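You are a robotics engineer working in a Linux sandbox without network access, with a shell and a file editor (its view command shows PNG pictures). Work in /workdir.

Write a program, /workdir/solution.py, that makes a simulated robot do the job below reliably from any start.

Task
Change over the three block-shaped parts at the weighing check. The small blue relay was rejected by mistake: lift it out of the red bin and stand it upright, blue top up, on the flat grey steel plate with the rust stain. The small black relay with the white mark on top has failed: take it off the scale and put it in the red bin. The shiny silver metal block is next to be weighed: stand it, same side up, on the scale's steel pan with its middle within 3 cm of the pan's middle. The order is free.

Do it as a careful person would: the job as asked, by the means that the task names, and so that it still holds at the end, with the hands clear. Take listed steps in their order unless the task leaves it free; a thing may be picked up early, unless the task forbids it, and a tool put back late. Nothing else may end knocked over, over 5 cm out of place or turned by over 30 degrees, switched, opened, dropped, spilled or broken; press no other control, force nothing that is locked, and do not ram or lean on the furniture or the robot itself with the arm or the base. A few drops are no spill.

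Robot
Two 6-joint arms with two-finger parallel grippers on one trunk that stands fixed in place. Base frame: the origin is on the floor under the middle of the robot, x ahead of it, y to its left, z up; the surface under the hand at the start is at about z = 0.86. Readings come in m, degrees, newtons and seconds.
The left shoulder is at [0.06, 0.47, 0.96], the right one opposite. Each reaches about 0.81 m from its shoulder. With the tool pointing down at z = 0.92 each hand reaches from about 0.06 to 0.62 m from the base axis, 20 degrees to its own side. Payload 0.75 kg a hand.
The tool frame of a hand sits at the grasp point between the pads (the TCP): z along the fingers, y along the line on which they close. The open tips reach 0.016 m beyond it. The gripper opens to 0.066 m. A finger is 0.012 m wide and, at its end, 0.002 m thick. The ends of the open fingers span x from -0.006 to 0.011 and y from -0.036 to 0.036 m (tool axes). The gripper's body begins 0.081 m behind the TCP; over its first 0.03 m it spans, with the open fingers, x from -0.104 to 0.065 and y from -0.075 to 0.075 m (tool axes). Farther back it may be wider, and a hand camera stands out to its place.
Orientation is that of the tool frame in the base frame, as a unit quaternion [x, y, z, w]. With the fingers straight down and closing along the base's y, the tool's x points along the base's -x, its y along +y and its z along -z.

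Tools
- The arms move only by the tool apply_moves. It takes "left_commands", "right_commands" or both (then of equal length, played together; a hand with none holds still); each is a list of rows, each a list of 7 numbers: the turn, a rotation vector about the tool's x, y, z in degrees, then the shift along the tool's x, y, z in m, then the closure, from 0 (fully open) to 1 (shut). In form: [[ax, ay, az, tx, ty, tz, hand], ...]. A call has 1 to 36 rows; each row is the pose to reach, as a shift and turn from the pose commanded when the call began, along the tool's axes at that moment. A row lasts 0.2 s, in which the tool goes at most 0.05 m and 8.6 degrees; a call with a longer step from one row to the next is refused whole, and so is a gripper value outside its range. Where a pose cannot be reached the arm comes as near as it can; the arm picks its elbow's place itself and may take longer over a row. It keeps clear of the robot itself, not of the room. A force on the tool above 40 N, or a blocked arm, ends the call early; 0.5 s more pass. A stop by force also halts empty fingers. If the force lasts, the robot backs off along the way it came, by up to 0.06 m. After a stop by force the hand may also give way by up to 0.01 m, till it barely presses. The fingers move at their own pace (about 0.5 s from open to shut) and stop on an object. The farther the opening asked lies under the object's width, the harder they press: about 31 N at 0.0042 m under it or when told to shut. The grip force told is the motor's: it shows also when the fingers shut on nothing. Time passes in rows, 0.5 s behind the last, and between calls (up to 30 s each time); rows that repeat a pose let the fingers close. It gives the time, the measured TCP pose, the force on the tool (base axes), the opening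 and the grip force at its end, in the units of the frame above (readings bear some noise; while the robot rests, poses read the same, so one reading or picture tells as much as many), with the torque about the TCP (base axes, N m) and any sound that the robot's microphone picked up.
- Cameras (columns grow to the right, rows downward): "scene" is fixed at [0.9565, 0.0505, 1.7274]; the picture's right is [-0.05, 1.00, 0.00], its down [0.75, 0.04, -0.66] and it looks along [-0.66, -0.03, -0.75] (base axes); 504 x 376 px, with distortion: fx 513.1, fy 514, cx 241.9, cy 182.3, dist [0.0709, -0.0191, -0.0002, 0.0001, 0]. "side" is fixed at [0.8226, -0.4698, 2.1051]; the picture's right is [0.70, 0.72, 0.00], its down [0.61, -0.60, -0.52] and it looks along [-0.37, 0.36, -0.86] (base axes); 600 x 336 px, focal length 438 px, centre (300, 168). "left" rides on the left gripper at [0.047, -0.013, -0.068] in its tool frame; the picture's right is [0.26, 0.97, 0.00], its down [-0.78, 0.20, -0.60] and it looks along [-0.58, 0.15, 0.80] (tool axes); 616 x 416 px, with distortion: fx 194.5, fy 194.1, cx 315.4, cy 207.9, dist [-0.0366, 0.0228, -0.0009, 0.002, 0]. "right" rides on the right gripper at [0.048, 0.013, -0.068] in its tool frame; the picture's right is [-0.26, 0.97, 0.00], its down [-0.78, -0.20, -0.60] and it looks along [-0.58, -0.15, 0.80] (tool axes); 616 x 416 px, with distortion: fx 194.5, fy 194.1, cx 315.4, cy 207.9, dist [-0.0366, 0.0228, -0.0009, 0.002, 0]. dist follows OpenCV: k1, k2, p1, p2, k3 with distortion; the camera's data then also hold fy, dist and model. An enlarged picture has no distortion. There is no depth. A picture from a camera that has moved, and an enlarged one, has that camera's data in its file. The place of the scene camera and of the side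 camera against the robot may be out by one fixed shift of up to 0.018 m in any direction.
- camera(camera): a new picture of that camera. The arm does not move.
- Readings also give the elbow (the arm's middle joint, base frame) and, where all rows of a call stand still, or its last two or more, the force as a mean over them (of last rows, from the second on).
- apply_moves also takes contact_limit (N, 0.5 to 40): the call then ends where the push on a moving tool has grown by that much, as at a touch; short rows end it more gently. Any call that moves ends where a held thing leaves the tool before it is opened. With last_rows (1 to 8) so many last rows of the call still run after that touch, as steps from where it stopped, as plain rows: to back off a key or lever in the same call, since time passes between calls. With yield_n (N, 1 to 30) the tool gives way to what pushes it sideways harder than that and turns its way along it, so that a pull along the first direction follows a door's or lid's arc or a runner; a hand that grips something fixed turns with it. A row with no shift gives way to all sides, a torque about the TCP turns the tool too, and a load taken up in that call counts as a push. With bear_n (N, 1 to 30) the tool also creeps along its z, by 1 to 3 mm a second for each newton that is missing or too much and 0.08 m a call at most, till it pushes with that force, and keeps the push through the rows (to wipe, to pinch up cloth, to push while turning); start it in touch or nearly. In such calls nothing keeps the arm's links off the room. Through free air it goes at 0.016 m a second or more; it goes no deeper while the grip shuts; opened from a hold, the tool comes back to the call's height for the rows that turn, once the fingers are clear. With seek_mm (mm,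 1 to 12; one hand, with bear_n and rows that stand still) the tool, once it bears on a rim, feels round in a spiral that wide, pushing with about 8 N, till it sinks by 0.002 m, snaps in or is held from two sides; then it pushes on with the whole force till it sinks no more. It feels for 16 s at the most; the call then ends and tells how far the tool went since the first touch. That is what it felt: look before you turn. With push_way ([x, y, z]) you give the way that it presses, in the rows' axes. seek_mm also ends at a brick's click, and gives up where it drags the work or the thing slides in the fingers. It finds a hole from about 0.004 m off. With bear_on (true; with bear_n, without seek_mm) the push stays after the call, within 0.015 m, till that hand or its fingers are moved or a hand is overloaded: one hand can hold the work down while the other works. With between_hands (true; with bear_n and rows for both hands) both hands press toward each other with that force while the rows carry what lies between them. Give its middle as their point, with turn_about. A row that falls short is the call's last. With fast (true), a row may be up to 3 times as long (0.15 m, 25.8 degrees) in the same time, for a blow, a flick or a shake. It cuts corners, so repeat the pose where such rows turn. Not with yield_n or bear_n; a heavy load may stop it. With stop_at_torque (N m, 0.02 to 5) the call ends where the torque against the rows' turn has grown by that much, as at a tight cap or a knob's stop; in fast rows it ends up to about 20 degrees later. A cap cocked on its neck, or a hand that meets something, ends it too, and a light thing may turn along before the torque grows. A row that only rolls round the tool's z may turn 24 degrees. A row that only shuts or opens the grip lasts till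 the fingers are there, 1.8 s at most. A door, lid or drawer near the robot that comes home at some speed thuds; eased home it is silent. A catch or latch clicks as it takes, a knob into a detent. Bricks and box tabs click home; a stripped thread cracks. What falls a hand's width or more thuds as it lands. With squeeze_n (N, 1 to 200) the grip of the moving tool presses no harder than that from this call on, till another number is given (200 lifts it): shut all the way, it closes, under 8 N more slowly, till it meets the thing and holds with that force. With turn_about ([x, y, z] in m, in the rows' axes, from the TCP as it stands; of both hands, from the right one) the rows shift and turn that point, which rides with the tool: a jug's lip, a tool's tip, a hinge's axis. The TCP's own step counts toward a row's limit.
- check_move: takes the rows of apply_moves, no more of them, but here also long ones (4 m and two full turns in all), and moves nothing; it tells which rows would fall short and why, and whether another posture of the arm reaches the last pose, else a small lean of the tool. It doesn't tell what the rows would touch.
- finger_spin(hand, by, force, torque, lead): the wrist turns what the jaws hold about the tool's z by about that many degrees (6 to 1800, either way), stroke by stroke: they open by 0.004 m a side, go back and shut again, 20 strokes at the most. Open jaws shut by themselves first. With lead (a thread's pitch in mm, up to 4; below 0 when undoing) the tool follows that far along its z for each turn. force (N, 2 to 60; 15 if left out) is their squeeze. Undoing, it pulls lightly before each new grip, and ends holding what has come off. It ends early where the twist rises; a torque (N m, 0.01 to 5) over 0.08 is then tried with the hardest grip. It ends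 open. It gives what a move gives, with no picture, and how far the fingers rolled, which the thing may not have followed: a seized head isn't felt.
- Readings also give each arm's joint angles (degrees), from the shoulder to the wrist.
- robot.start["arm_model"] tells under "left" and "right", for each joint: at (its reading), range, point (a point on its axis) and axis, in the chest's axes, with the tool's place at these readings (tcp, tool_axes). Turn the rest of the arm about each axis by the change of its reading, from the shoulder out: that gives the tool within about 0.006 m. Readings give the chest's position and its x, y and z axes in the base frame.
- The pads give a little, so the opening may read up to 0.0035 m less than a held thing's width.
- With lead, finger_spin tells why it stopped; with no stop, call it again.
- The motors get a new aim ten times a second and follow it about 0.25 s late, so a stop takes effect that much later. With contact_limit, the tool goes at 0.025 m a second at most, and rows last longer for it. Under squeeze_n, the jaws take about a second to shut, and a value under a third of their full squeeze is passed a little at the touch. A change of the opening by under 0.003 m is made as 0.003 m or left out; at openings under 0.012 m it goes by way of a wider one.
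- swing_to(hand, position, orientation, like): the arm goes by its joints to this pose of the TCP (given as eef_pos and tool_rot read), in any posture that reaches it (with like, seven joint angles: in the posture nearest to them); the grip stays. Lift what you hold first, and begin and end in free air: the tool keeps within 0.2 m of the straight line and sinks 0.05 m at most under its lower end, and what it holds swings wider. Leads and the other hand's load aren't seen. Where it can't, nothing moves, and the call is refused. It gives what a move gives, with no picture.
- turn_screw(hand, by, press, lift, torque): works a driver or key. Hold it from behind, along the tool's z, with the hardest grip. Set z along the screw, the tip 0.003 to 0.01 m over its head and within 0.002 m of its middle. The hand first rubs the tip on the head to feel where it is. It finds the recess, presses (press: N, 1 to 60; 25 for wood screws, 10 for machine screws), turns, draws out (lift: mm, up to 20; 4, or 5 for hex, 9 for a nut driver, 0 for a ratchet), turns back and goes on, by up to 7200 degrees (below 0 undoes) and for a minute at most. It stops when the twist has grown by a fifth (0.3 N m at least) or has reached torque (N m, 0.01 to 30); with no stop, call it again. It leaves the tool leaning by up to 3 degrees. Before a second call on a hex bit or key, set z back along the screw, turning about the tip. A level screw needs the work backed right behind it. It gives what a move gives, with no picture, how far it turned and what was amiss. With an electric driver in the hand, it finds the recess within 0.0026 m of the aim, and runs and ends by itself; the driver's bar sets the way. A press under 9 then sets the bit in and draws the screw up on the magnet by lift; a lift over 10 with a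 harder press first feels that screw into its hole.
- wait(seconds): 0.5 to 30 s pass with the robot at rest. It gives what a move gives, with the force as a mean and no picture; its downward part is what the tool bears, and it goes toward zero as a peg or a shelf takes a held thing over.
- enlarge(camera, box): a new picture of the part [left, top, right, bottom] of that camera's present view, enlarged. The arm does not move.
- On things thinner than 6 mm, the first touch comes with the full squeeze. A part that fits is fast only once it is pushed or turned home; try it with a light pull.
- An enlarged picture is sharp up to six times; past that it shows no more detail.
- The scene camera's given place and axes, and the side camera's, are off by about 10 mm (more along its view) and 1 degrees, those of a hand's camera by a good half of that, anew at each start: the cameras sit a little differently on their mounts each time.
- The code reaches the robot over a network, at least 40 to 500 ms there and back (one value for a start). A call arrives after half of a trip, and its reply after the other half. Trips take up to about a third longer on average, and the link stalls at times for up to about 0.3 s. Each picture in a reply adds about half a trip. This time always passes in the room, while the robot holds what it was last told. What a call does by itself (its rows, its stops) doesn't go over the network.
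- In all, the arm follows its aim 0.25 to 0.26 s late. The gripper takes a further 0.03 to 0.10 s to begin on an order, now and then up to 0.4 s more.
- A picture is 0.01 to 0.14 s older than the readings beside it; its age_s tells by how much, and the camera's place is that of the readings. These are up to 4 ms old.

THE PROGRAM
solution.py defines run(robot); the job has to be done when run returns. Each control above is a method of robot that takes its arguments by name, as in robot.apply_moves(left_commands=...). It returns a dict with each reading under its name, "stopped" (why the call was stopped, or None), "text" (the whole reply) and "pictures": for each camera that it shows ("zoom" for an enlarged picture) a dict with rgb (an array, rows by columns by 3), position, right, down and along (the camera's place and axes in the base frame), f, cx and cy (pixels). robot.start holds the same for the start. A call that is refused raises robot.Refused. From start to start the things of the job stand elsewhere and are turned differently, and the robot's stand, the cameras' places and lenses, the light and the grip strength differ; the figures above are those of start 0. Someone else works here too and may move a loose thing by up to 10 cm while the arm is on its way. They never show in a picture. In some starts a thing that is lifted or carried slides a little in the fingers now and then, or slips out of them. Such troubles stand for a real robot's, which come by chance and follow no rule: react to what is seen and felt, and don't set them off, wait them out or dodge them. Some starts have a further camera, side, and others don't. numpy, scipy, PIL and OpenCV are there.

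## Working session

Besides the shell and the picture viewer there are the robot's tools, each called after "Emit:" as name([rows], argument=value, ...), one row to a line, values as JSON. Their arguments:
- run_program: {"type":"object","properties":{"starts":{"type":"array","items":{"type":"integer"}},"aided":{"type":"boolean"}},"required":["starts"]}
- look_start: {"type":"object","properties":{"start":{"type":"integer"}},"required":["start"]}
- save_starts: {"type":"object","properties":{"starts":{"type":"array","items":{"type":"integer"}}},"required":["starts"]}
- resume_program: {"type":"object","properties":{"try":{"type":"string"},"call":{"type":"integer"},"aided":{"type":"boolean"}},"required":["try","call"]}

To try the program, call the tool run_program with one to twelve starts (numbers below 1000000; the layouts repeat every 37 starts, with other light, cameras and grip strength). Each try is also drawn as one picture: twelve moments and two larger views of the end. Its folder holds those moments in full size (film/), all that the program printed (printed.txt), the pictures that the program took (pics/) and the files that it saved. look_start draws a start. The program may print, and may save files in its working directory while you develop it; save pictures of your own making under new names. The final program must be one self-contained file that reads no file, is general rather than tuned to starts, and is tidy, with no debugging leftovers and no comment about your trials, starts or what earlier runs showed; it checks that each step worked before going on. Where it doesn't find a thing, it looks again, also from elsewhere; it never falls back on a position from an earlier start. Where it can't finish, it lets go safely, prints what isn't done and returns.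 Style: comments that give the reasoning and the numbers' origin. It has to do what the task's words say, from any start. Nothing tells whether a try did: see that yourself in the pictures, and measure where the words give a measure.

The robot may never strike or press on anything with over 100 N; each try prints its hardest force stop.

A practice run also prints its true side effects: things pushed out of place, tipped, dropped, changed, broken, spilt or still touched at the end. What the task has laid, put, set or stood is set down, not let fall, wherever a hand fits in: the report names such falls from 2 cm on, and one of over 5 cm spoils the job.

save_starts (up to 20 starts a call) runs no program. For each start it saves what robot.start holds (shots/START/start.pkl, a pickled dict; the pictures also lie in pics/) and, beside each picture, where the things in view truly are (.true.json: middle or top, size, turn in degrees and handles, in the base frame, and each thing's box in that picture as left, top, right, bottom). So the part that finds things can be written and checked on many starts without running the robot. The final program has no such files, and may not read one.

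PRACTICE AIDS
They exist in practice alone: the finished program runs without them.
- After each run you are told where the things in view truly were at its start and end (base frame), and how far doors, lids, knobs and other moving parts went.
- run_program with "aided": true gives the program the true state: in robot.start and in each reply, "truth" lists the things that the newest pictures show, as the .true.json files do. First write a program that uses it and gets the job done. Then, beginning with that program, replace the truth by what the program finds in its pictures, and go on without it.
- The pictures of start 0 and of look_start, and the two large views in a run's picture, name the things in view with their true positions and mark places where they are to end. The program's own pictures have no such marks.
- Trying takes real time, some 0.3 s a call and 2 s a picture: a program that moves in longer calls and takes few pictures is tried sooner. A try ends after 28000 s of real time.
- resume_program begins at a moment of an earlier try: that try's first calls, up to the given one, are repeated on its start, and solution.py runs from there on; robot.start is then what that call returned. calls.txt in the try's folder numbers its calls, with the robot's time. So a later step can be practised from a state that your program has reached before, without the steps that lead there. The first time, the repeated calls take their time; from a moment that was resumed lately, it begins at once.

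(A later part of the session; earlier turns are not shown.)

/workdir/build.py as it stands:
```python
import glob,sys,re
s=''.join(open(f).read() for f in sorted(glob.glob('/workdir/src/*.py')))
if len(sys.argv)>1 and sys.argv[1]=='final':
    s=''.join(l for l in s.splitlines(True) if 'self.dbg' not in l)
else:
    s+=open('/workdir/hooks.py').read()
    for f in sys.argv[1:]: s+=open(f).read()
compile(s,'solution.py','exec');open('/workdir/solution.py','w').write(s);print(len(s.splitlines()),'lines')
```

```bash
cd /workdir && cat src/d_plan.py
```

```text
# ---------------------------------------------------------------------------------- planning

# Shoulder to wrist.  The arm is straight at 0.606; nearer to that, the elbow's friction alone
# reads as the 40 N that stop a move.
REACH = 0.58
TRAVEL = BENCH + 0.18     # at this height the fingertips pass 37 mm over the bin's rim
HEADROOM = 0.022          # for a carried part: it may slide by 15 mm unseen, and the arm strays by 5
TIGHTEST = 0.004          # no pose is used that comes nearer to anything
FINGERS_DOWN = np.diag([-1.0, 1.0, -1.0])


def tool_poses(attitudes):
    """Tool poses from rows of x, y, z, the lean as a level rotation vector, and the turn."""
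    attitudes = np.atleast_2d(attitudes)
    lean = Rotation.from_rotvec(np.c_[attitudes[:, 3:5], np.zeros(len(attitudes))])
    tools = np.tile(np.eye(4), (len(attitudes), 1, 1))
    tools[:, :3, :3] = (lean * Rotation.from_rotvec(attitudes[:, 5:] * UP)).as_matrix() @ FINGERS_DOWN
    tools[:, :3, 3] = attitudes[:, :3]
    return tools


def attitude(link, tool):
    """The reverse of tool_poses, with the turn counted so that the wrist never rolls over its stop."""
    lean = unit(np.cross(-UP, tool[:3, 2])) * np.arccos(np.clip(-tool[2, 2], -1, 1))
    ahead = -(frame(turn=-lean) @ tool)[:3, 0]
    out = link.wrist(tool) - link.shoulder
    bearing = np.arctan2(out[1], out[0])
    return np.r_[tool[:3, 3], lean[:2], bearing + wrap(np.arctan2(ahead[1], ahead[0]) - bearing)]


def within_reach(link, tool):
    """The pose, leaned about its TCP toward the shoulder as far as the reach demands."""
    axis = unit(np.cross(tool[:3, 3] - link.shoulder, UP))
    for angle in np.arange(0, 50) * DEG:
        leaned = frame(tool[:3, 3], axis * angle) @ frame(-tool[:3, 3]) @ tool
        if link.stretch(leaned) <= REACH:
            break
    return leaned


def step_count(a, b, step):
    """How many steps, of that length or 6 degrees at most, lead from one attitude to another."""
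    return int(max(np.linalg.norm(b[:3] - a[:3]) / step, np.linalg.norm(b[3:] - a[3:]) / (6 * DEG))) + 1


def line(link, start, end, step):
    """Poses on the way from one pose to another, without the first."""
    a, b = attitude(link, start), attitude(link, end)
    return [within_reach(link, tool) for tool in tool_poses(np.linspace(a, b, step_count(a, b, step) + 1)[1:])]


def lifted(tool, height):
    return frame(height * UP) @ tool


def opening_for(width):
    """14 mm a side, twice what the arm strays on its way down, or all that the gripper has."""
    return min(width + 0.028, FULL_OPENING)


def hand_points(opening):
    """Points on the hand's edges, so close that no wall of the bin fits between, and their grace."""
    fingers = [edge for rings in finger_rings(opening) for a, b in zip(rings, rings[1:]) for edge in zip(a, b)]
    body = []
    for half, profile in HAND:
        ends = [np.array([(x, y, z) for x, z in profile]) for y in (-half, half)]
        body += list(zip(*ends)) + [edge for end in ends for edge in zip(end, end[1:])]
    points = np.vstack([along_edges(fingers, 0.011)[0], along_edges(body, 0.009)[0]])
    points = np.unique(points.round(4), axis=0)
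    return points, np.where(points[:, 2] > -0.03, 0.016, 0.0)


def grip_width(shape, grip):
    return np.abs(grip[:3, 1]).round() @ shape.size


def grips(shape):
    """Tool poses in a part's frame with the pads flat on two sides, their costs, and which are centred."""
    poses, costs, centred = [], [], []
    tilts = np.array([-50, -40, -30, -20, -10, -5, 0, 5, 10, 20, 30, 40, 50]) * DEG
    for quarter, tilt in itertools.product(range(4), tilts):
        axes = frame(turn=quarter * np.pi / 2 * UP)[:3, :3] @ FINGERS_DOWN @ frame(turn=(0, tilt, 0))[:3, :3]
        # Just over the middle, so that the part hangs steady, with the tips 7 mm off the ground.
        height = max(shape.size[2] / 2 + 0.004, TIP * np.cos(tilt) + 0.005 * abs(np.sin(tilt)) + 0.007)
        # Where room is short, the pads may sit higher or a sixth of the side off its middle.
        aside = shape.size[quarter % 2] / 6
        for along, up in itertools.product((0, -aside, aside), (0, 0.006) if shape.size[2] > 0.04 else (0,)):
            pose = np.eye(4)
            pose[:3, :3] = axes
            pose[:3, 3] = (height + up) * UP - PAD_X * axes[:, 0] + along * np.cross(axes[:, 1], UP)
            poses.append(pose)
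            centred.append(along == up == 0)
            # The block's long way leaves the open fingers only 6 mm a side.
            costs.append(1.0 * (along != 0) + 0.8 * (up != 0) + 4.0 * (grip_width(shape, pose) > 0.05))
    return np.array(poses), np.array(costs), np.array(centred)


def gauging_costs(part, tried):
    """What each grip costs as a means to learn how the part lies: much if its width tells nothing new."""
    if not part.maybe:
        return np.zeros(len(tried))
    telling = [len({grip_width(shape, grip) for shape in part.maybe}) > 1 for grip in tried]
    return np.where(telling, 0, 50) + np.abs(tried[:, 2, 0])


def skewed(shape, grip):
    """Poses leaned sideways or rolled from a grip, and their costs; closing pads square the part up."""
    poses, costs = [], []
    for lean, roll in itertools.product(np.array([-20, -10, 0, 10, 20]) * DEG, np.array([-20, 0, 20]) * DEG):
        # Leaning lowers one fingertip, which the whole hand must make up for.
        dip = opening_for(grip_width(shape, grip)) / 2 * abs(np.sin(lean))
        poses.append(lifted(grip @ frame(turn=(lean, 0, roll)), dip))
        costs.append(np.hypot(lean, roll) / (4 * DEG))
    return np.array(poses), np.array(costs)


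class Destination:
    """Where to set a part down: its frame's pose there, and how it will then stand."""

    def __init__(self, pose, shape, stand, rest):
        self.pose, self.shape, self.stand, self.rest = pose, shape, stand, rest


class Planner:
    """Chooses arm, grip and destination.  Costs are bare numbers: 1 is a slight awkwardness."""

    STOPOVER = 3.0        # what it costs to set a part down on the way and take it up again
    CRAMPED = 10.0        # from this cost on, a square grip has only some 6 mm of room
    DEAD_END = 100.0      # a stopover with no known way on is still better than nothing

    def __init__(self, world):
        self.world = world

    def cost(self, side, part, tools, opening):
        """How awkward each tool pose is for this arm; inf if out of reach or too tight."""
        link, shape = self.world.links[side], tools.shape[:-2]
        tools = tools.reshape(-1, 4, 4)
        stretch, (twist, bend, roll) = link.stretch(tools), link.angles(tools).T[3:]
        lean = np.arccos(np.clip(-tools[:, 2, 2], -1, 1))
        # The wrist's stops are at 126 degrees of bend and 175 of roll.  It must also stay bent
        # downward: where it is straight, two of its axes fall together and swing wildly.
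        possible = ((stretch < REACH - 0.002) & (lean < 53 * DEG) & (np.abs(roll) < 155 * DEG)
                    & (bend < 118 * DEG) & (bend * np.cos(twist) > 12 * DEG))
        points, grace = hand_points(opening)
        gap = np.zeros(len(tools))
        for batch in np.array_split(np.flatnonzero(possible), possible.sum() // 500 + 1):
            gap[batch] = self.world.clearance(carry(tools[batch], points), part, grace)
        cost = (1.5 * soft(stretch, 0.535, REACH) ** 2 + soft(np.abs(roll), 80 * DEG, 155 * DEG) ** 2
                + (lean / (35 * DEG)) ** 2 + 12 * soft(gap, 0.025, TIGHTEST) ** 3)
        # What has stopped the arm on its way down may do so again, so a different attitude is tried
        # there, and none a third time.
        blame = np.zeros(len(tools))
        for snag in self.world.snags[side]:
            near = soft(np.linalg.norm(tools[:, :2, 3] - snag[:2, 3], axis=1), 0.06, 0.03)
            blame += near * soft(np.abs(tools - snag)[:, :3, :3].max(axis=(1, 2)), 0.5, 0.1)
        return np.where((gap > TIGHTEST) & (blame < 1.5), cost + 6 * blame, np.inf).reshape(shape)

    def grip_costs(self, side, part, shape, poses, tried):
        """The cost of each of these grips on the part at each of these poses."""
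        widths = np.array([grip_width(shape, grip) for grip in tried])
        costs = np.empty((len(poses), len(tried)))
        for width in np.unique(widths):
            tools = poses[:, None] @ tried[None, widths == width]
            costs[:, widths == width] = self.cost(side, part, tools, opening_for(width))
        return costs

    def _free(self, part, spot, base):
        """Whether a part has level ground there and 25 mm of room, however it is turned."""
        radius = np.linalg.norm(part.shape.size[:2]) / 2
        circle = np.array([(np.cos(a), np.sin(a), 0) for a in np.arange(0, 2 * np.pi, np.pi / 8)])
        spot = np.array([spot[0], spot[1], base])
        level = np.abs(self.world.ground(spot + (radius + 0.008) * circle) - base).max() < 1e-4
        return level and self.world.clearance(spot + radius * circle + 0.002 * UP, part, 0.025) > 0.02

    def _crowding(self, part, spot):
        """The cost of standing near another part, where the hand would be cramped later."""
        return sum(4 * soft(np.linalg.norm(self.world.place(other)[:2] - spot), 0.12, 0.06)
                   for other in self.world.parts if other.known and other is not part)

    def _destinations(self, part, shape, spots, stand_up, step):
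        """The part on each free spot (x, y, base, cost) in every turn, as it lies or stood up."""
        after = shape.righted() if stand_up else shape
        tipping = frame(after.size[2] / 2 * UP, shape.righting * stand_up) @ frame(-shape.size[2] / 2 * UP)
        stands = [(standing((x, y, turn), base), cost + self._crowding(part, (x, y))) for x, y, base, cost in spots
                  if self._free(part, (x, y), base) for turn in np.arange(0, 2 * np.pi, step)]
        return [Destination(stand @ tipping, after, stand, cost) for stand, cost in stands]

    def goals(self, part, shape):
        """Where the task wants the part; the middle of its place is best."""
        world = self.world
        if part.maybe:
            return []
        if part is world.blue:
            holder, base = world.plate, PLATE_TOP
            spots = [(x, 0, abs(x) / 0.04) for x in (-0.04, -0.02, 0, 0.02, 0.04)]
        elif part is world.black:
            holder, base = world.bin, BIN_FLOOR
            spots = [(x, y, abs(x + 0.03) / 0.1 + abs(y) / 0.04)
                     for x in (-0.07, -0.05, -0.03, 0, 0.03) for y in (-0.02, -0.01, 0, 0.01)]
        else:
            holder, base = world.scale, PAN_TOP
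            spots = [(0, 0, 0), (-0.007, -0.007, 1.5)]
        spots = [(*carry(world.pose(holder), np.array([[x, y, 0]]))[0, :2], base, cost) for x, y, cost in spots]
        # The black relay may go into the bin as it lies.
        return self._destinations(part, shape, spots, not shape.upright and part is not world.black, 15 * DEG)

    def stopovers(self, part, shape):
        """Free spots in the reach of both arms, each with the cost of the way on from there."""
        world = self.world
        # The bench surely reaches as far toward the robot as the scale that stands on it.
        front = carry(world.pose(world.scale), np.array([[-PAN_SIZE[0] / 2 - PANEL_SIZE[0], 0, 0]]))[0, 0]
        spots = []
        for x, y in itertools.product(front + np.arange(0.04, 0.15, 0.025), np.arange(-0.12, 0.19, 0.03)):
            base = float(world.ground(np.array([x, y, 0])))
            if abs(base - BENCH) < 1e-4 or abs(base - PAN_TOP) < 1e-4:
                spots.append((x, y, base, self.STOPOVER + 0.5 * (base > BENCH) + soft(x - front, 0.09, 0.04)))
        # Once it is on the pan, the heavy block had better stay there than be lifted down and up again.
        if part is world.block and part.base == PAN_TOP:
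            spots = [(x, y, base, cost + self.STOPOVER * (base == BENCH)) for x, y, base, cost in spots]
            spots += [(*world.place(world.scale)[:2] + shift, PAN_TOP, self.STOPOVER)
                      for shift in itertools.product((-0.09, -0.05, 0), (-0.06, 0, 0.06))]
        goals, stood = self.goals(part, shape), []
        if not (shape.upright or part.maybe or part is world.black):
            stood = self._destinations(part, shape, spots, True, 30 * DEG)
            self._add_onward(part, stood, self.goals(part, shape.righted()))
        stops = self._destinations(part, shape, spots, False, 30 * DEG)
        self._add_onward(part, stops, goals + [stop for stop in stood if stop.rest < self.DEAD_END])
        return stops + stood

    def _best_of(self, side, part, shape, destinations, tried):
        """For each grip, the least cost of getting the part to one of the destinations, and which."""
        if not destinations or not len(tried):
            return np.full(len(tried), np.inf), np.zeros(len(tried), int)
        costs = self.grip_costs(side, part, shape, np.array([d.pose for d in destinations]), tried)
        costs += np.array([d.rest for d in destinations])[:, None]
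        return costs.min(axis=0), costs.argmin(axis=0)

    def _add_onward(self, part, stops, destinations):
        """Adds to each stop the cost of gauging the part there, or else of taking it to a destination."""
        if not stops:
            return
        shape, stands = stops[0].shape, np.array([stop.stand for stop in stops])
        best, (tried, own, centred) = np.full(len(stops), self.DEAD_END), grips(shape)
        tried, own = tried[centred], own[centred]
        for side in SIDES:
            rest = own + (gauging_costs(part, tried) if part.maybe
                          else self._best_of(side, part, shape, destinations, tried)[0])
            useful = np.argsort(rest)[:min(np.isfinite(rest).sum(), 16)]
            if len(useful):
                costs = self.grip_costs(side, part, shape, stands, tried[useful]) + rest[useful]
                best = np.minimum(best, costs.min(axis=1))
        for stop, cost in zip(stops, best):
            stop.rest += cost

    def _approaches(self, side, part):
        """For each grip on the part, the cost of getting there and the pose to take, in its frame."""
        shape, (tried, own, _), pose = part.shape, grips(part.shape), self.world.pose(part)[None]
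        costs = own + gauging_costs(part, tried) + self.grip_costs(side, part, shape, pose, tried)[0]
        # The block is too heavy for the pads to square it up.
        if costs.min() < self.CRAMPED or part is self.world.block:
            return costs, tried
        poses, extra = (np.array(each) for each in zip(*(skewed(shape, grip) for grip in tried)))
        costs = self.grip_costs(side, part, shape, pose, poses.reshape(-1, 4, 4)).reshape(extra.shape) + extra
        return own + costs.min(axis=1), poses[np.arange(len(tried)), costs.argmin(axis=1)]

    def pick(self, part):
        """The best way to take the part up, as cost, arm, grip and approach; inf if there is none."""
        shape, (tried, _, centred) = part.shape, grips(part.shape)
        options = {side: self._approaches(side, part) for side in SIDES}
        cheapest = min(costs.min() for costs, _ in options.values())
        best, choice = np.inf, (None, None, None)
        for destinations in (self.goals, self.stopovers):
            if best < cheapest + self.STOPOVER + 2:
                break
            destinations = destinations(part, shape)
            for side, (costs, approaches) in options.items():
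                # The 30 cheapest grips, and the centred ones that a stopover was chosen for.
                useful = np.flatnonzero(np.isfinite(costs) & (centred | (costs <= np.sort(costs)[29])))
                total = costs[useful] + self._best_of(side, part, shape, destinations, tried[useful])[0]
                if len(useful) and total.min() < best:
                    index = useful[total.argmin()]
                    best, choice = total.min(), (side, tried[index], approaches[index])
        return (best, *choice)

    def release(self, side, part, grip, tool):
        """The best destination for a part that the tool holds with this grip, or None."""
        link, best, choice = self.world.links[side], np.inf, None
        for destinations in (self.goals, self.stopovers):
            if best < self.STOPOVER + 2:
                break
            destinations = destinations(part, part.shape)
            for destination in destinations:
                # Turning the wrist makes the way longer.
                destination.rest += abs(link.angles(destination.pose @ grip)[5] - link.angles(tool)[5]) / np.pi
            (cost,), (index,) = self._best_of(side, part, part.shape, destinations, grip[None])
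            if cost < best:
                best, choice = cost, destinations[index]
        return choice

    def low_way(self, side, part, grip, start, end):
        """A way for the held part that hugs the ground, so that a slip does the least harm.

        It begins straight over the start and ends straight over the end, and keeps HEADROOM from
        everything.
        """
        link, hand = self.world.links[side], hand_points(grip_width(part.shape, grip))[0]
        points = np.vstack([hand, into(grip, along_edges(part.shape.edges, 0.009)[0])])
        a, b = attitude(link, start), attitude(link, end)
        stations = np.linspace(a, b, step_count(a, b, 0.015) + 1)

        def pose(station, height):
            return within_reach(link, tool_poses(np.r_[station[:2], height, station[3:]])[0])

        heights = []
        for station in stations:
            height = TRAVEL + 0.06
            while self.world.clearance(carry(pose(station, height - 0.005), points), part) > HEADROOM:
                height -= 0.005
            heights.append(height)
        # Each station is passed at its neighbours' height at least, and short dips are bridged.
        heights = maximum_filter1d(minimum_filter1d(maximum_filter1d(heights, 5), 5), 3)
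        heights[[0, -1]] = np.maximum(heights[[0, -1]], (a[2], b[2]))
        poses = [pose(station, height) for station, height in zip(stations, heights)]
        return poses[:1] + [tool for pair in zip(poses, poses[1:]) for tool in line(link, *pair, 0.022)]
```

```bash
cd /workdir && cat src/e_arm.py src/f_job.py
```

```text
# ------------------------------------------------------------------------------------ moving

class Mishap(Exception):
    """A step did not work out.  The job goes on from whatever the state then is."""


def seen_slide(view, shape, pose, down):
    """How far a held part has slid that way from its pose in the camera's frame; 0 if it is not seen."""
    # The fingers reach 35 mm down a part, and a fit finds its way from 4 mm off.
    spread = np.diag([0.003] * 3 + [2 * DEG] * 3) ** 2
    fits = [Fit(view, shape, pose @ frame(slide * down), spread, []) for slide in np.arange(0, 0.035, 0.008)]
    best = max(fits, key=lambda fit: fit.match)
    middle = frame(shape.size[2] / 2 * UP)
    return offset(pose @ middle, best.pose @ middle)[:3] @ down if best.match > 0.6 else 0.0


class Arm:
    """One arm, steered by where its tool truly is.

    Each joint lags behind its command: by one amount while it turns forward, and by less while
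    it turns back.  In between, friction holds it.  Both amounts are learnt from move to move, and
    every command is aimed beyond its target by the one that applies.
    """

    USUAL_LAG = np.array([0.15, 0.2, 0.2, 0.2, 0.3, 0.15]) * DEG   # going forward, as measured
    PLAY = np.array([0.3, 1.8, 1.0, 0.25, 0.55, 0.3]) * DEG        # between the two, as measured
    # More lag than this means that something is in the way, and pushing harder would be wrong.
    LEAST_LAG = np.array([-1.2, -4.5, -3.0, -1.5, -1.5, -1.5]) * DEG
    MOST_LAG = np.array([1.2, 1.5, 2.0, 1.5, 2.0, 1.5]) * DEG

    def __init__(self, robot, world, side):
        self.robot, self.world, self.side, self.link = robot, world, side, world.links[side]
        self.command = self.reading = tool_reading(robot.start, side)
        self.forward_lag = self.USUAL_LAG
        self.opening = robot.start[side + "_width"]
        self.closure = float(np.clip(1 - self.opening / FULL_OPENING, 0, 1))
        self.part = self.grip = None        # what it holds, and the tool's pose in that part's frame
        self.last_move, self.upward_force = np.zeros(3), 0.0
        self.mount_known = False

    @property
    def tool(self):
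        return self.world.true_tool(self.side, self.reading)

    @property
    def lag(self):
        return wrap(self.link.angles(self.command) - self.link.angles(self.reading))

    def _play(self, aims, **options):
        """Runs through these commanded poses; tells why it was stopped, if it was."""
        steps = [offset(self.command, aim) for aim in aims]
        rows = [[*(step[3:] / DEG).tolist(), *step[:3].tolist(), self.closure] for step in steps]
        try:
            reply = self.robot.apply_moves(**{self.side + "_commands": rows}, **options)
        except self.robot.Refused as refusal:
            raise Mishap(f"a move of the {self.side} arm was refused: {refusal}") from refusal
        lag, before, self.reading = self.lag, self.reading, tool_reading(reply, self.side)
        self.opening, stopped = reply[self.side + "_width"], reply["stopped"]
        self.upward_force = reply[self.side + "_wrist_force"][2]
        # A call that ends early, or feels its way, leaves the command where the arm has got to.
        if stopped or options:
            self.command = self.reading
        elif "out of reach" in reply["text"]:
            self.command, stopped = self.link.shifted(self.reading, lag), "out of reach"
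        else:
            self.command = aims[-1]
        way, self.last_move = offset(before, self.reading), (self.reading - before)[:3, 3]
        self.world.arm_moved(self.side, np.linalg.norm(way[:3]) + 0.15 * np.linalg.norm(way[3:]))
        return stopped

    def _steer(self, tools):
        """One call through these true poses; tells why it was stopped, if it was."""
        start = self.link.angles(self.reading)
        angles, lag, heading, aims = start, self.lag, np.zeros(6), [self.command]
        for tool in tools:
            reading = self.world.reading_for(self.side, tool)
            # A turn of under 0.15 degrees is worth no change of direction.
            turn = wrap(self.link.angles(reading) - angles)
            turn *= np.abs(turn) > 0.15 * DEG
            angles, heading = angles + turn, np.where(turn != 0, np.sign(turn), heading)
            lag = np.select([turn > 0, turn < 0], [self.forward_lag, self.forward_lag - self.PLAY], lag)
            aim = self.link.shifted(reading, np.clip(lag, self.LEAST_LAG, self.MOST_LAG))
            # No step may be longer than a row allows: 0.05 m and 8.6 degrees.
            last, step = aims[-1], offset(aims[-1], aim)
            count = int(max(np.linalg.norm(step[:3]) / 0.045, np.linalg.norm(step[3:]) / (8 * DEG))) + 1
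            aims += [last @ frame(step[:3] * k / count, step[3:] * k / count) for k in range(1, count + 1)]
        stopped = self._play(aims[1:])
        if not stopped:
            # A joint that has kept turning shows one of its two lags; any other lies between them.
            moving = heading * wrap(self.link.angles(self.reading) - start) > 0.3 * DEG
            between = np.clip(self.forward_lag, self.lag, self.lag + self.PLAY)
            self.forward_lag = np.where(moving, self.lag + self.PLAY * (heading < 0), between)
        return stopped

    def has_lost_part(self):
        return self.part is not None and self.opening < grip_width(self.part.shape, self.grip) - 0.008

    def load_pose(self):
        """Where the held part is, or was when it slipped out: the arm runs on by some 25 mm."""
        overrun = unit(self.last_move) * min(np.linalg.norm(self.last_move), 0.025) * self.has_lost_part()
        return frame(-overrun) @ self.tool @ np.linalg.inv(self.grip)

    def _bears(self, tool):
        """Whether hand or load bears on something before it is down at the pose."""
        # In free air the joints' friction reads as 12 N upward at most, and 10 N with a load.
        return self.upward_force > (13 if self.part else 16) and tool[2, 3] < self.tool[2, 3] < TRAVEL

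    def _check_load(self):
        if self.has_lost_part():
            raise Mishap(f"the {self.part.name} has slipped out")

    def _snag(self, what):
        self.world.snags[self.side].append(self.tool)
        # A blocked robot may trim its command untold, so any lag beyond the usual is written off.
        self.forward_lag = self.USUAL_LAG
        self.command = self.link.shifted(self.reading, np.clip(self.lag, self.LEAST_LAG, self.MOST_LAG))
        raise Mishap(f"the {self.side} arm {what}")

    def follow(self, tools, stride):
        """Goes through the poses, taking the lag anew after every stride of them."""
        for first in range(0, len(tools), stride):
            stretch = tools[first:first + stride]
            stopped = self._steer(stretch)
            self._check_load()
            if not self.part and self._bears(stretch[-1]):
                self._snag("has met something")
            # A part that is slipping out may stop one more call as it leaves the fingertips.
            if stopped and (self.part or "left the tool" not in stopped):
                self._snag(f"was stopped: {stopped}")

    def settle(self, tool, tolerance):
        """Corrects until the TCP, and the hand 0.08 m behind it, are that near the pose.

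        Up and down it allows more: the shoulder has the most play.
        """
        tool = within_reach(self.link, tool)
        for _ in range(6):
            shift, turn = (tool - self.tool)[:3, 3] * (1, 1, 0.7), offset(self.tool, tool)[3:]
            error = max(np.linalg.norm(shift), 0.08 * np.linalg.norm(turn))
            if error < tolerance or self.part and self._bears(tool):
                return
            self.follow([tool], 1)
        # Friction accounts for 10 mm at most.
        if error > tolerance + 0.01:
            self._snag("does not get to its aim")

    def go(self, tool, tolerance, step, stride):
        # A load that has slid down in the fingers lands early.
        if not (self.part and self._bears(tool)):
            self.follow(line(self.link, self.tool, tool, step), stride)
            self.settle(tool, tolerance)

    def creep(self, tool, tolerance):
        """A careful move among things: 0.05 m a second, corrected every 30 mm."""
        self.go(tool, tolerance, 0.01, 3)

    def rise(self, height):
        """Straight up to a height; nothing on the bench overhangs, so that is always free."""
        if self.tool[2, 3] < height - 0.005:
            self.follow(line(self.link, self.tool, lifted(self.tool, height - self.tool[2, 3]), 0.015), 3)

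    def travel(self, tool):
        """Over the top of everything to above the pose."""
        self.rise(TRAVEL)
        above = lifted(tool, max(TRAVEL - tool[2, 3], 0))
        self.go(above, 0.008, 0.035, 10)

    def set_fingers(self, opening):
        self.closure = float(1 - opening / FULL_OPENING)
        self._play([self.command] * 2)

    def touch_down(self, tool):
        """Lowers the held part until it bears on something; the pose is where that should happen.

        A part that has slid in the fingers touches early, so the last 15 mm are felt.  The force
        reading is mostly friction, and the robot's own light push does the feeling.  In 15 rows it
        creeps farther than friction can hold back: no headway then means contact.
        """
        self.creep(lifted(tool, 0.015), 0.003)
        self.dbg=[]
        for _ in range(5):
            before, down = self.tool[2, 3], -self.reading[2, :3]
            stopped = self._play([self.command] * 15, bear_n=4, push_way=down.tolist())
            self.dbg.append((0,before-self.tool[2,3]))
            if stopped or before - self.tool[2, 3] < 0.001:
                break
        self._check_load()
        # The fingers reach 35 mm down a part, so it cannot have slid farther than that.
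        if self.tool[2, 3] - tool[2, 3] > 0.035:
            self._snag(f"has met something under the {self.part.name}")

    def body(self):
        """What the arm hides from a fixed camera, as points with a radius; the links are 0.08 m thick."""
        shoulder, _, elbow, wrist, _, _ = self.link.joints(self.tool)[1]
        return [(along_edges([(shoulder, elbow), (elbow, wrist)], 0.02)[0], 0.045),
                (carry(self.tool, hand_points(self.opening)[0]), 0.015)]

    def look(self):
        """A view from the hand's camera, with fingers and load masked out.

        If the load has slid down in the fingers, the grip is corrected and must be planned for anew.
        """
        if not self.mount_known and not self.part:
            # This part of the picture holds both open fingertips.
            zoom = self.robot.enlarge(camera=self.side, box=[200, 100, 430, 255])["pictures"]["zoom"]
            self.mount_known = self.world.find_mount(self.side, zoom, self.opening)
        view = View(self.side, self.robot.camera(camera=self.side)["pictures"][self.side])
        tool = self.world.tool_in_camera(self.side)
        view.mask_out(carry(tool, finger_faces(self.opening)))
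        if self.part:
            load = tool @ np.linalg.inv(self.grip)
            slide = seen_slide(view, self.part.shape, load, -self.load_pose()[2, :3])
            if slide > 0.01:                # the grip itself is known to some 5 mm only
                self.grip = np.linalg.inv(lifted(self.load_pose(), -slide)) @ self.tool
                raise Mishap(f"the {self.part.name} has slid down by {1000 * slide:.0f} mm")
            view.mask_out(carry(load, self.part.shape.faces))
        return view


# ----------------------------------------------------------------------------------- the job

class Job:
    """Works toward the goal one step at a time, each chosen from what is known by then."""

    STEPS = 70            # an undisturbed job takes about a dozen
    PATIENCE = 8          # steps that may fail one after another
    HOVER = 0.065         # over the grip pose: the fingertips then clear the part by 25 mm
    # Where the hands look from, one round after another: x, y left, y right and turn.
    LOOKOUTS = ((0.31, 0.20, -0.15, 0), (0.42, 0.12, -0.24, 0), (0.27, 0.34, -0.02, 0),
                (0.40, 0.32, -0.08, -50 * DEG), (0.30, 0.06, -0.32, 50 * DEG))

    def __init__(self, robot):
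        self.robot, self.world = robot, World(robot.start)
        self.planner = Planner(self.world)
        self.arms = {side: Arm(robot, self.world, side) for side in SIDES}
        self.placed = set()       # parts that were set down by hand and seen standing afterwards
        self.lost = set()         # parts that went astray and have not been in the hand since
        self.glimpsed = set()     # stray relays that were found again, but only from afar
        self.rolled = {}          # lost parts that have fallen (1) or swung round in the fingers (-1)
        self.redone = set()       # parts that failed the last look and were set down anew
        self.dead_ends = 0
        self.searches = {thing: 0 for thing in self.world.things}     # that have led to no grip yet

    # Looking.

    def fixed_views(self):
        bodies = [body for arm in self.arms.values() for body in arm.body()]
        return [self.world.fixed_view(name, self.robot.camera(camera=name)["pictures"][name], bodies)
                for name in self.world.fixed_cameras]

    def look(self, arm):
        """Takes a picture by hand, and lets the large things in it correct the arm's pose."""
        view = arm.look()
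        for thing in self.world.fixtures:
            if thing.known:
                sighting = self.world.refresh(thing, view)
                if sighting.weight > 0.5 and not sighting.good:
                    self.world.reconsider(thing, [view] + self.fixed_views())
        return view

    def overview(self, round_):
        """Views from all cameras, with the hands 0.27 m over the bench and out of the way."""
        world = self.world
        x, y_left, y_right, turn = self.LOOKOUTS[round_]
        for arm in self.arms.values():
            arm.rise(TRAVEL)
        # The hand that has to make room goes first.
        moves = zip(self.arms.values(), (y_left, y_right))
        for arm, y in sorted(moves, key=lambda move: (move[0].tool[1, 3] - move[1]) * move[0].link.shoulder[1]):
            arm.travel(tool_poses([x, y, BENCH + 0.27, 0, 0, turn])[0])
        fixed = self.fixed_views()
        # Bin and scale come first: they show each camera where it is.
        for view in fixed:
            for thing in (world.bin, world.scale):
                if thing.known:
                    world.refresh(thing, view)
                else:
                    world.locate(thing, [view], *WHOLE_BENCH)
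        return [self.look(arm) for arm in self.arms.values()] + fixed

    def find(self, things):
        """Seeks these things; each further search is wider and from elsewhere."""
        views = self.overview(max(self.searches[thing] for thing in things))
        for thing in things:
            if not thing.known:
                self.seek(thing, views)
            self.searches[thing] += thing in self.lost or not thing.known

    def seek(self, thing, views):
        """Seeks a thing in these views; a part that is not where it belongs may lie in any way."""
        world, shape, pose = self.world, thing.shape, self.world.pose(thing)
        near = thing in self.lost and self.searches[thing] < 2
        astray = thing in world.parts and (thing in self.lost or self.searches[thing] > 1)
        if not world.locate(thing, views, *((pose[:2, 3], 0.2) if near else WHOLE_BENCH), astray) or not astray:
            return
        if thing is world.block:
            world.doubt_block(shape, pose, self.rolled.get(thing, 0))
            if thing in self.rolled:
                print("The silver block has fallen. Its top and underside look alike, so which is "
                      "which is judged by how far it rolled, and may be wrong.")
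        else:
            self.glimpsed.add(thing)
        self.rolled.pop(thing, None)

    def lose(self, part):
        part.known = False
        self.placed.discard(part)
        self.lost.add(part)

    def confirm(self):
        """Looks at the finished work once more with all cameras; tells whether it still holds."""
        # Where a distant look fails twice and the close one after setting down did not, that one counts.
        finished = [part for part in self.world.parts if self.done(part) and part not in self.redone]
        views = self.overview(0)
        for part in finished:
            sightings = [self.world.check(view, part) for view in views]
            self.dbg=[round(s.evidence,2) for s in sightings]
            if sum(sighting.evidence for sighting in sightings) < 0:
                self.redone.add(part)
                self.lose(part)
        return all(self.done(part) for part in finished)

    # Handling.

    def park(self, arm):
        """Takes the hand up and out to its own side, clear of the other arm's work."""
        x, y, _ = arm.link.shoulder
        rest = tool_poses([x + 0.24, 0.9 * y, BENCH + 0.29, 0, 0, 0])[0]
        if np.linalg.norm(arm.tool[:3, 3] - rest[:3, 3]) > 0.05:
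            arm.travel(rest)

    def take(self, part, side, grip, approach):
        """Grips the part, after a look from just above it and another with the fingers round it."""
        arm, world = self.arms[side], self.world
        shape, planned, width = part.shape, world.pose(part), grip_width(part.shape, grip)
        for other in self.arms.values():
            if other is not arm:
                self.park(other)
        arm.travel(planned @ approach)
        arm.set_fingers(opening_for(width))
        # The second look is from the side, maybe against a dark ground, and need only half agree.
        for height, tolerance, agreement in ((self.HOVER, 0.004, 1.0), (0.0, 0.0025, 0.5)):
            arm.creep(lifted(planned @ approach, height), tolerance)
            view = self.look(arm)
            # How a stray relay lies is told better from here than it was from afar.
            if part in self.glimpsed:
                self.glimpsed.discard(part)
                world.locate(part, [view], world.place(part), 0.02, fallen=True, needed=0.1)
            if world.refresh(part, view, wary=height > 0).score <= agreement * shape.enough:
                self.lose(part)
                raise Mishap(f"the {part.name} is not where it was")
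            planned = self.track(part, shape, planned)
            arm.settle(lifted(planned @ approach, height), tolerance)
        self.placed.discard(part)
        error = offset(planned @ grip, arm.tool)
        arm.set_fingers(0.0)
        if not self.gauge(part, grip, arm.opening):
            self.lose(part)
            arm.set_fingers(opening_for(width))
            raise Mishap(f"the fingers missed the {part.name}")
        # Closing pads centre the part and square it up; the rest of the error stays.
        arm.part, arm.grip = part, grip @ frame((error[0], 0, error[2]), (0, error[4], 0))
        part.known, self.searches[part] = False, 0
        self.lost.discard(part)

    def gauge(self, part, grip, opening):
        """Whether the shut fingers hold the part.  Their opening also narrows down how it lies."""
        if not part.maybe:
            # The pads give by up to 3.5 mm.
            return abs(opening + 0.001 - grip_width(part.shape, grip)) < 0.005
        # The block's sides differ by 4 mm or more.
        fitting = [shape for shape in part.maybe if abs(opening - grip_width(shape, grip)) < 0.0022]
        if fitting:
            part.shape = min(fitting, key=lambda shape: np.abs(shape.size - part.shape.size).sum())
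            part.maybe = fitting if len(fitting) > 1 else []
        return bool(fitting)

    def track(self, part, shape, planned):
        """The part's new pose, turned as near as can be to the planned one, if that is close."""
        change = self.world.place(part) - place_of(planned)
        change[2] = wrap(change[2], shape.period)
        # A grip on the block suits all its attitudes; one on a relay does not.
        toppled = part.shape is not shape and not part.maybe
        if toppled or np.hypot(*change[:2]) > 0.015 or abs(change[2]) > 15 * DEG:
            raise Mishap(f"the {part.name} is not as planned for")
        return standing(place_of(planned) + change, part.base)

    def deliver(self, arm):
        """Carries the held part to its goal or a stopover, sets it down and sees that it stands."""
        part, world = arm.part, self.world
        destination = self.planner.release(arm.side, part, arm.grip, arm.tool)
        if destination is None:
            self.put_back(arm)
            raise Mishap(f"there is no place for the {part.name}")
        hover = lifted(destination.pose @ arm.grip, HEADROOM)
        way = self.planner.low_way(arm.side, part, arm.grip, arm.tool, hover)
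        arm.creep(way[0], 0.004)
        arm.look()                  # parts slide most readily as they leave the ground
        arm.follow(way, 8)
        # From over the bin's rim the camera can tell where the hand is; from inside it cannot.
        for pose in ([way[-1]] if way[-1][2, 3] > hover[2, 3] + 0.04 else []) + [hover]:
            arm.creep(pose, 0.004)
            before = np.array([world.place(thing) for thing in world.fixtures])
            self.look(arm)
            if np.abs([world.place(thing) for thing in world.fixtures] - before)[:, :2].max() > 0.008:
                raise Mishap(f"the place for the {part.name} is not as planned for")
            arm.settle(pose, 0.004)
        arm.touch_down(destination.pose @ arm.grip)
        released, seat = arm.reading, np.linalg.inv(destination.pose @ arm.grip) @ destination.stand
        self.let_go(arm)
        view = self.look(arm)
        world.put(part, destination.shape, destination.stand[2, 3],
                  place_of(world.true_tool(arm.side, released) @ seat))
        self.inspect(arm, view, part)

    def inspect(self, arm, view, part):
        """Sees that the part just set down stands where and how it should."""
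        world, expected = self.world, self.world.place(part).copy()
        sighting = world.refresh(part, view, wary=True)
        # A part that slides in the fingers may also swing round in them, and then topples.
        if not part.maybe and world.has_toppled(part, sighting):
            world.put(part, part.shape, part.base, expected)
            self.rolled[part] = -1
            self.lose(part)
            raise Mishap(f"the {part.name} has toppled")
        # Seen at a slant, the block mirrors what the pan does, and a third of its edges may vanish.
        seen = sighting.score > part.shape.enough * (0.67 if part is world.block else 1)
        if not seen or np.hypot(*(world.place(part) - expected)[:2]) > (0.02 if part.maybe else 0.012):
            self.lose(part)
            raise Mishap(f"the {part.name} is not standing where it was set down")
        self.lost.discard(part)
        self.placed.add(part)

    def let_go(self, arm):
        """Opens and goes up clear of the part, which counts as astray until it is seen again."""
        part, width = arm.part, grip_width(arm.part.shape, arm.grip)
        self.world.put(part, part.shape, BENCH, place_of(arm.load_pose()))
        self.lose(part)
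        arm.part = None
        # Fingers that have shut on nothing rise first, as the part may lie right beside them.
        if arm.opening > width / 2:
            arm.set_fingers(opening_for(width))
        arm.rise(arm.tool[2, 3] + self.HOVER)

    def put_back(self, arm):
        """Sets the held part down on whatever is beneath it."""
        corners = carry(arm.load_pose(), arm.part.shape.faces.reshape(-1, 3))
        try:
            arm.touch_down(lifted(arm.tool, -np.min(corners[:, 2] - self.world.ground(corners))))
        except Mishap as mishap:
            print(mishap)
        self.let_go(arm)

    # The course of the job.

    def holder(self, part):
        world = self.world
        return {world.blue: world.plate, world.black: world.bin, world.block: world.scale}[part]

    def done(self, part):
        world, holder = self.world, self.holder(part)
        if part not in self.placed or part.maybe or not holder.known:
            return False
        middle = world.pose(part)[:3, 3]
        if part is world.black:
            return part.base == BIN_FLOOR and world.within(holder, middle, 0.01)
        if part is world.blue:
            return part.shape.upright and part.base == PLATE_TOP and world.within(holder, middle, 0.018)
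        # 30 mm are allowed; 10 of them are kept for errors of measuring.
        off_middle = np.linalg.norm(middle[:2] - world.place(holder)[:2])
        return part.shape.upright and part.base == PAN_TOP and off_middle < 0.02

    def step(self):
        """Does the next thing that is due; tells whether there is nothing more to do."""
        world = self.world
        for arm in self.arms.values():
            if arm.has_lost_part():
                self.rolled[arm.part] = 1
                self.let_go(arm)
                arm.set_fingers(FULL_OPENING)
            if arm.part:
                self.deliver(arm)
                return False
        missing = [t for t in world.things if not t.known and self.searches[t] < len(self.LOOKOUTS)]
        if missing:
            self.find(missing)
            return False
        # Without bin and scale, neither the arms' errors nor the obstacles are known.
        due = [part for part in world.parts if world.bin.known and world.scale.known
               and part.known and self.holder(part).known and not self.done(part)]
        # The easiest part goes first.  The block waits for an empty pan unless it is in the way.
        plans = {part: self.planner.pick(part) for part in due}
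        self.dbg=[round(float(p[0]),1) for p in plans.values()]
        part = min(due, key=lambda part: plans[part][0] + 4 * (part is world.block), default=None)
        # Moving a part to a dead end may make room for another, but it is tried twice at most.
        if due and plans[part][0] < (np.inf if self.dead_ends < 2 else Planner.DEAD_END):
            self.dead_ends += plans[part][0] >= Planner.DEAD_END
            self.take(part, *plans[part][1:])
            return False
        # A stray part that no hand can get at may have been mistaken for something else.
        doubtful = [part for part in due if part in self.lost and self.searches[part] < len(self.LOOKOUTS)]
        for part in doubtful:
            self.lose(part)
        return not doubtful and self.confirm()

    def leave(self):
        """Leaves the hands empty and high, whatever has happened, and tells what is not done."""
        for arm in self.arms.values():
            try:
                if arm.part:
                    self.put_back(arm)
                arm.rise(TRAVEL)
            except Mishap as mishap:
                print(mishap)
        for part in self.world.parts:
            if not self.done(part):
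                print(f"Not done: the {part.name} is not in its place.")

    def work(self):
        failures = 0
        try:
            for _ in range(self.STEPS):
                try:
                    if failures == self.PATIENCE or self.step():
                        break
                    failures = 0
                except Mishap as mishap:
                    failures += 1
                    print(f"Planning anew: {mishap}.")
        finally:
            self.leave()


def run(robot):
    Job(robot).work()
```

```bash
cd /workdir && cp -r src src_v6 && python3 build.py && cat hooks.py | head -80 && cat sm.py && cat cfg.py && awk 'length>120' src/*.py | wc -l
```

```text
1885 lines


# ---- dev hooks (not part of the final program)
import pickle, time
np.set_printoptions(precision=1,suppress=True,linewidth=200)
LOG=[];OUT=open('trace.txt','w');CALL=[0];TRUTH={}
def tr(*a): print('%3d'%CALL[0],*a,file=OUT,flush=True)
class Spy:
    def __init__(s,r): s.r=r;s.start=r.start;s.t=0;s.Refused=r.Refused
    def __getattr__(s,n):
        f=getattr(s.r,n)
        def g(**k):
            r=f(**k);CALL[0]+=1;s.last=r
            if r.get('stopped'): tr('STOPPED',r['stopped'],'|',r['text'][:300].replace('\n',' '))
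            if 'sound' in r['text'].lower() or 'heard' in r['text'].lower(): tr('SOUND',[l for l in r['text'].split('\n') if 'sound' in l.lower() or 'heard' in l.lower()])
            LOG.append((CALL[0],n,k,{a:b for a,b in r.items() if a!='pictures'},{a:{c:(cv2.imencode('.png',d)[1] if c=='rgb' else d) for c,d in b.items()} for a,b in (r.get('pictures') or {}).items()}))
            return r
        return g
def hook(cls,name,after=None,before=None):
    f=getattr(cls,name)
    def g(s,*a,**k):
        if before: before(s,*a,**k)
        r=f(s,*a,**k)
        if after: after(s,r,*a,**k)
        return r
    setattr(cls,name,g)
def pl(W,th): p=W.place(th);return '(%.0f,%.0f,%.0f) z%.0f%s'%(p[0]*1000,p[1]*1000,wrap(p[2])/DEG,th.base*1000,('' if th.shape.upright else ' LYING%s'%getattr(th.shape,'tips',''))+(' %s?%d'%(th.shape.size*1000,len(th.maybe)) if th.maybe else ''))
OVER=[]
def draw(view,shape,pose,col):
    if not hasattr(view,'im'): view.im=(view.rgb*255).astype('uint8');view.call=CALL[0];OVER.append([CALL[0],view.im])
    try:
        for u in Outline(view,shape,pose,[]).pixels: cv2.circle(view.im,tuple(np.round(u*16).astype(int)),11,col,-1,cv2.LINE_AA,4)
    except Exception: pass
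hook(World,'accept',lambda W,r,th,s,afresh:(draw(s.view,s.shape,s.fit.pose,(0,255,0)),afresh and tr('  afresh',th.name,s.view.camera,'%.2f'%s.score,pl(W,th))))
LAST={}
hook(World,'check',lambda W,s,v,th:(LAST.__setitem__(th,s),s.good or draw(v,s.shape,s.fit.pose,(255,0,255))))
def _rf(W,r,th,v,**k):
    s=LAST[th];r=r.good
    if th in W.parts or (not r and s.weight>0.8): tr('  refresh',th.name,v.camera,r,'m%.2f c%.2f s%.2f'%(s.fit.match,s.colour,s.fit.share),pl(W,th))
hook(World,'refresh',_rf)
hook(World,'locate',lambda W,r,th,*a,**k:tr(' locate',th.name,r,pl(W,th),[(float(e),tuple((p*100).astype(int).tolist())) for e,p in sorted(W.dbg,key=lambda a:-a[0])]))
hook(World,'find_mount',lambda W,r,side,*a:tr(' mount',side,r,W.state[W.slots[side]][:3]*1000))
hook(Job,'gauge',lambda J,r,p,g,o:p is J.world.block and tr('  GAUGE',r,o,p.shape.size*1000,len(p.maybe),p.shape.heads))
hook(Job,'take',None,lambda J,p,side,g,ap:tr('TAKE',p.name,side,pl(J.world,p),'w%.0f tilt%.0f h%.0f yaw%.0f cost%s'%(grip_width(p.shape,g)*1000,np.arcsin(g[2,0])/DEG,g[2,3]*1000,attitude(J.world.links[side],J.world.pose(p)@g)[5]/DEG,J.dbg),*([offset(g,ap)[3:]/DEG] if np.abs(g-ap).max()>1e-6 else [])))
hook(Planner,'release',lambda P,d,side,p,g,t:tr('DELIVER',p.name,side,d and ((d.stand[:3,3]*1000).round(),round(attitude(P.world.links[side],d.pose@g)[5]/DEG),round(d.rest,1))))
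hook(Job,'find',None,lambda J,w:tr('FIND',[t.name for t in w]))
hook(Job,'confirm',lambda J,r:tr('CONFIRM',r,getattr(J,'dbg',None)))
def _st(A,r,tool,tol):
    e=offset(A.tool,within_reach(A.link,tool));n=CALL[0]-A.c0
    if n>3 or (tol<0.0045 and np.linalg.norm(e[:3])>0.0045): tr('   settle n%d'%n,A.tool[:3,:3]@e[:3]*1000,e[3:]/DEG,'lag',(A.command-A.reading)[:3,3]*1000)
hook(Arm,'settle',_st,lambda A,*a:setattr(A,'c0',CALL[0]))
hook(Arm,'set_fingers',lambda A,r,o:o==0 and tr('  fingers %.0f -> %.1f'%(o*1000,A.opening*1000),A.robot.last.get(A.side+'_grasp_force')))
hook(Arm,'touch_down',lambda A,r,t:tr('  touch',[round(float(b)*1000,1) for a,b in A.dbg],'dz %.1f'%((A.tool[2,3]-t[2,3])*1000),'Fz',[l[3].get(A.side+'_wrist_force',[0]*3)[2] for l in LOG[-len(A.dbg)-1:]]))
_init=Mishap.__init__
Mishap.__init__=lambda s,m:(tr('MISHAP',m),_init(s,m))[1]
def run(robot):
    t0=time.process_time();J=Job(Spy(robot))
    try: J.work()
    finally:
        W=J.world;tr('END cpu %.0f'%(time.process_time()-t0),'sim',[l[3]['time_s'] for l in LOG if 'time_s' in l[3]][-1],*[t.name[:5]+pl(W,t) for t in W.things])
        tr('offsets',*[W.state[W.slots[s,'joints']]/DEG for s in SIDES])
        pickle.dump((robot.start,LOG,[(c,cv2.imencode('.jpg',i,[1,92])[1]) for c,i in OVER]),open('log.pkl','wb'))
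hook(World,'reconsider',lambda W,r,th,vs:tr(' RECONSIDER',th.name,[round(float(W.check(v,th).evidence),2) for v in vs],pl(W,th)))
import sys,glob,re,pickle,numpy as np
# short summary of dev runs
for run in sorted(sum([glob.glob(f'runs/{a}*') for a in sys.argv[1:]],[])):
    T=open(run+'/trace.txt').read().split('\n')
    takes=[l.split()[2][:3]+l.split()[4][0] for l in T if ' TAKE ' in l]
    end=[l for l in T if ' END ' in l];print('==',run[5:],' '.join(takes),end[0][:22] if end else 'NO END')
    for l in T:
        m=re.search(r'refresh .* (True|False) m([\d.]+) c([\d.]+)',l)
        if any(k in l for k in('MISHAP','settle','STOPPED','SOUND','DROP','CONFIRM False')) or (m and (float(m[2])<0.55 or float(m[3])<0.5)): print('  ',l[:130])
        m=re.search(r'touch (\[.*?\]) dz (\S+)',l)
        if m and (abs(float(m[2]))>4 or m[1].count(',')>1): print('  ',l[:130])
WHO=dict(blue=1,black=1);TILT=25
0
```

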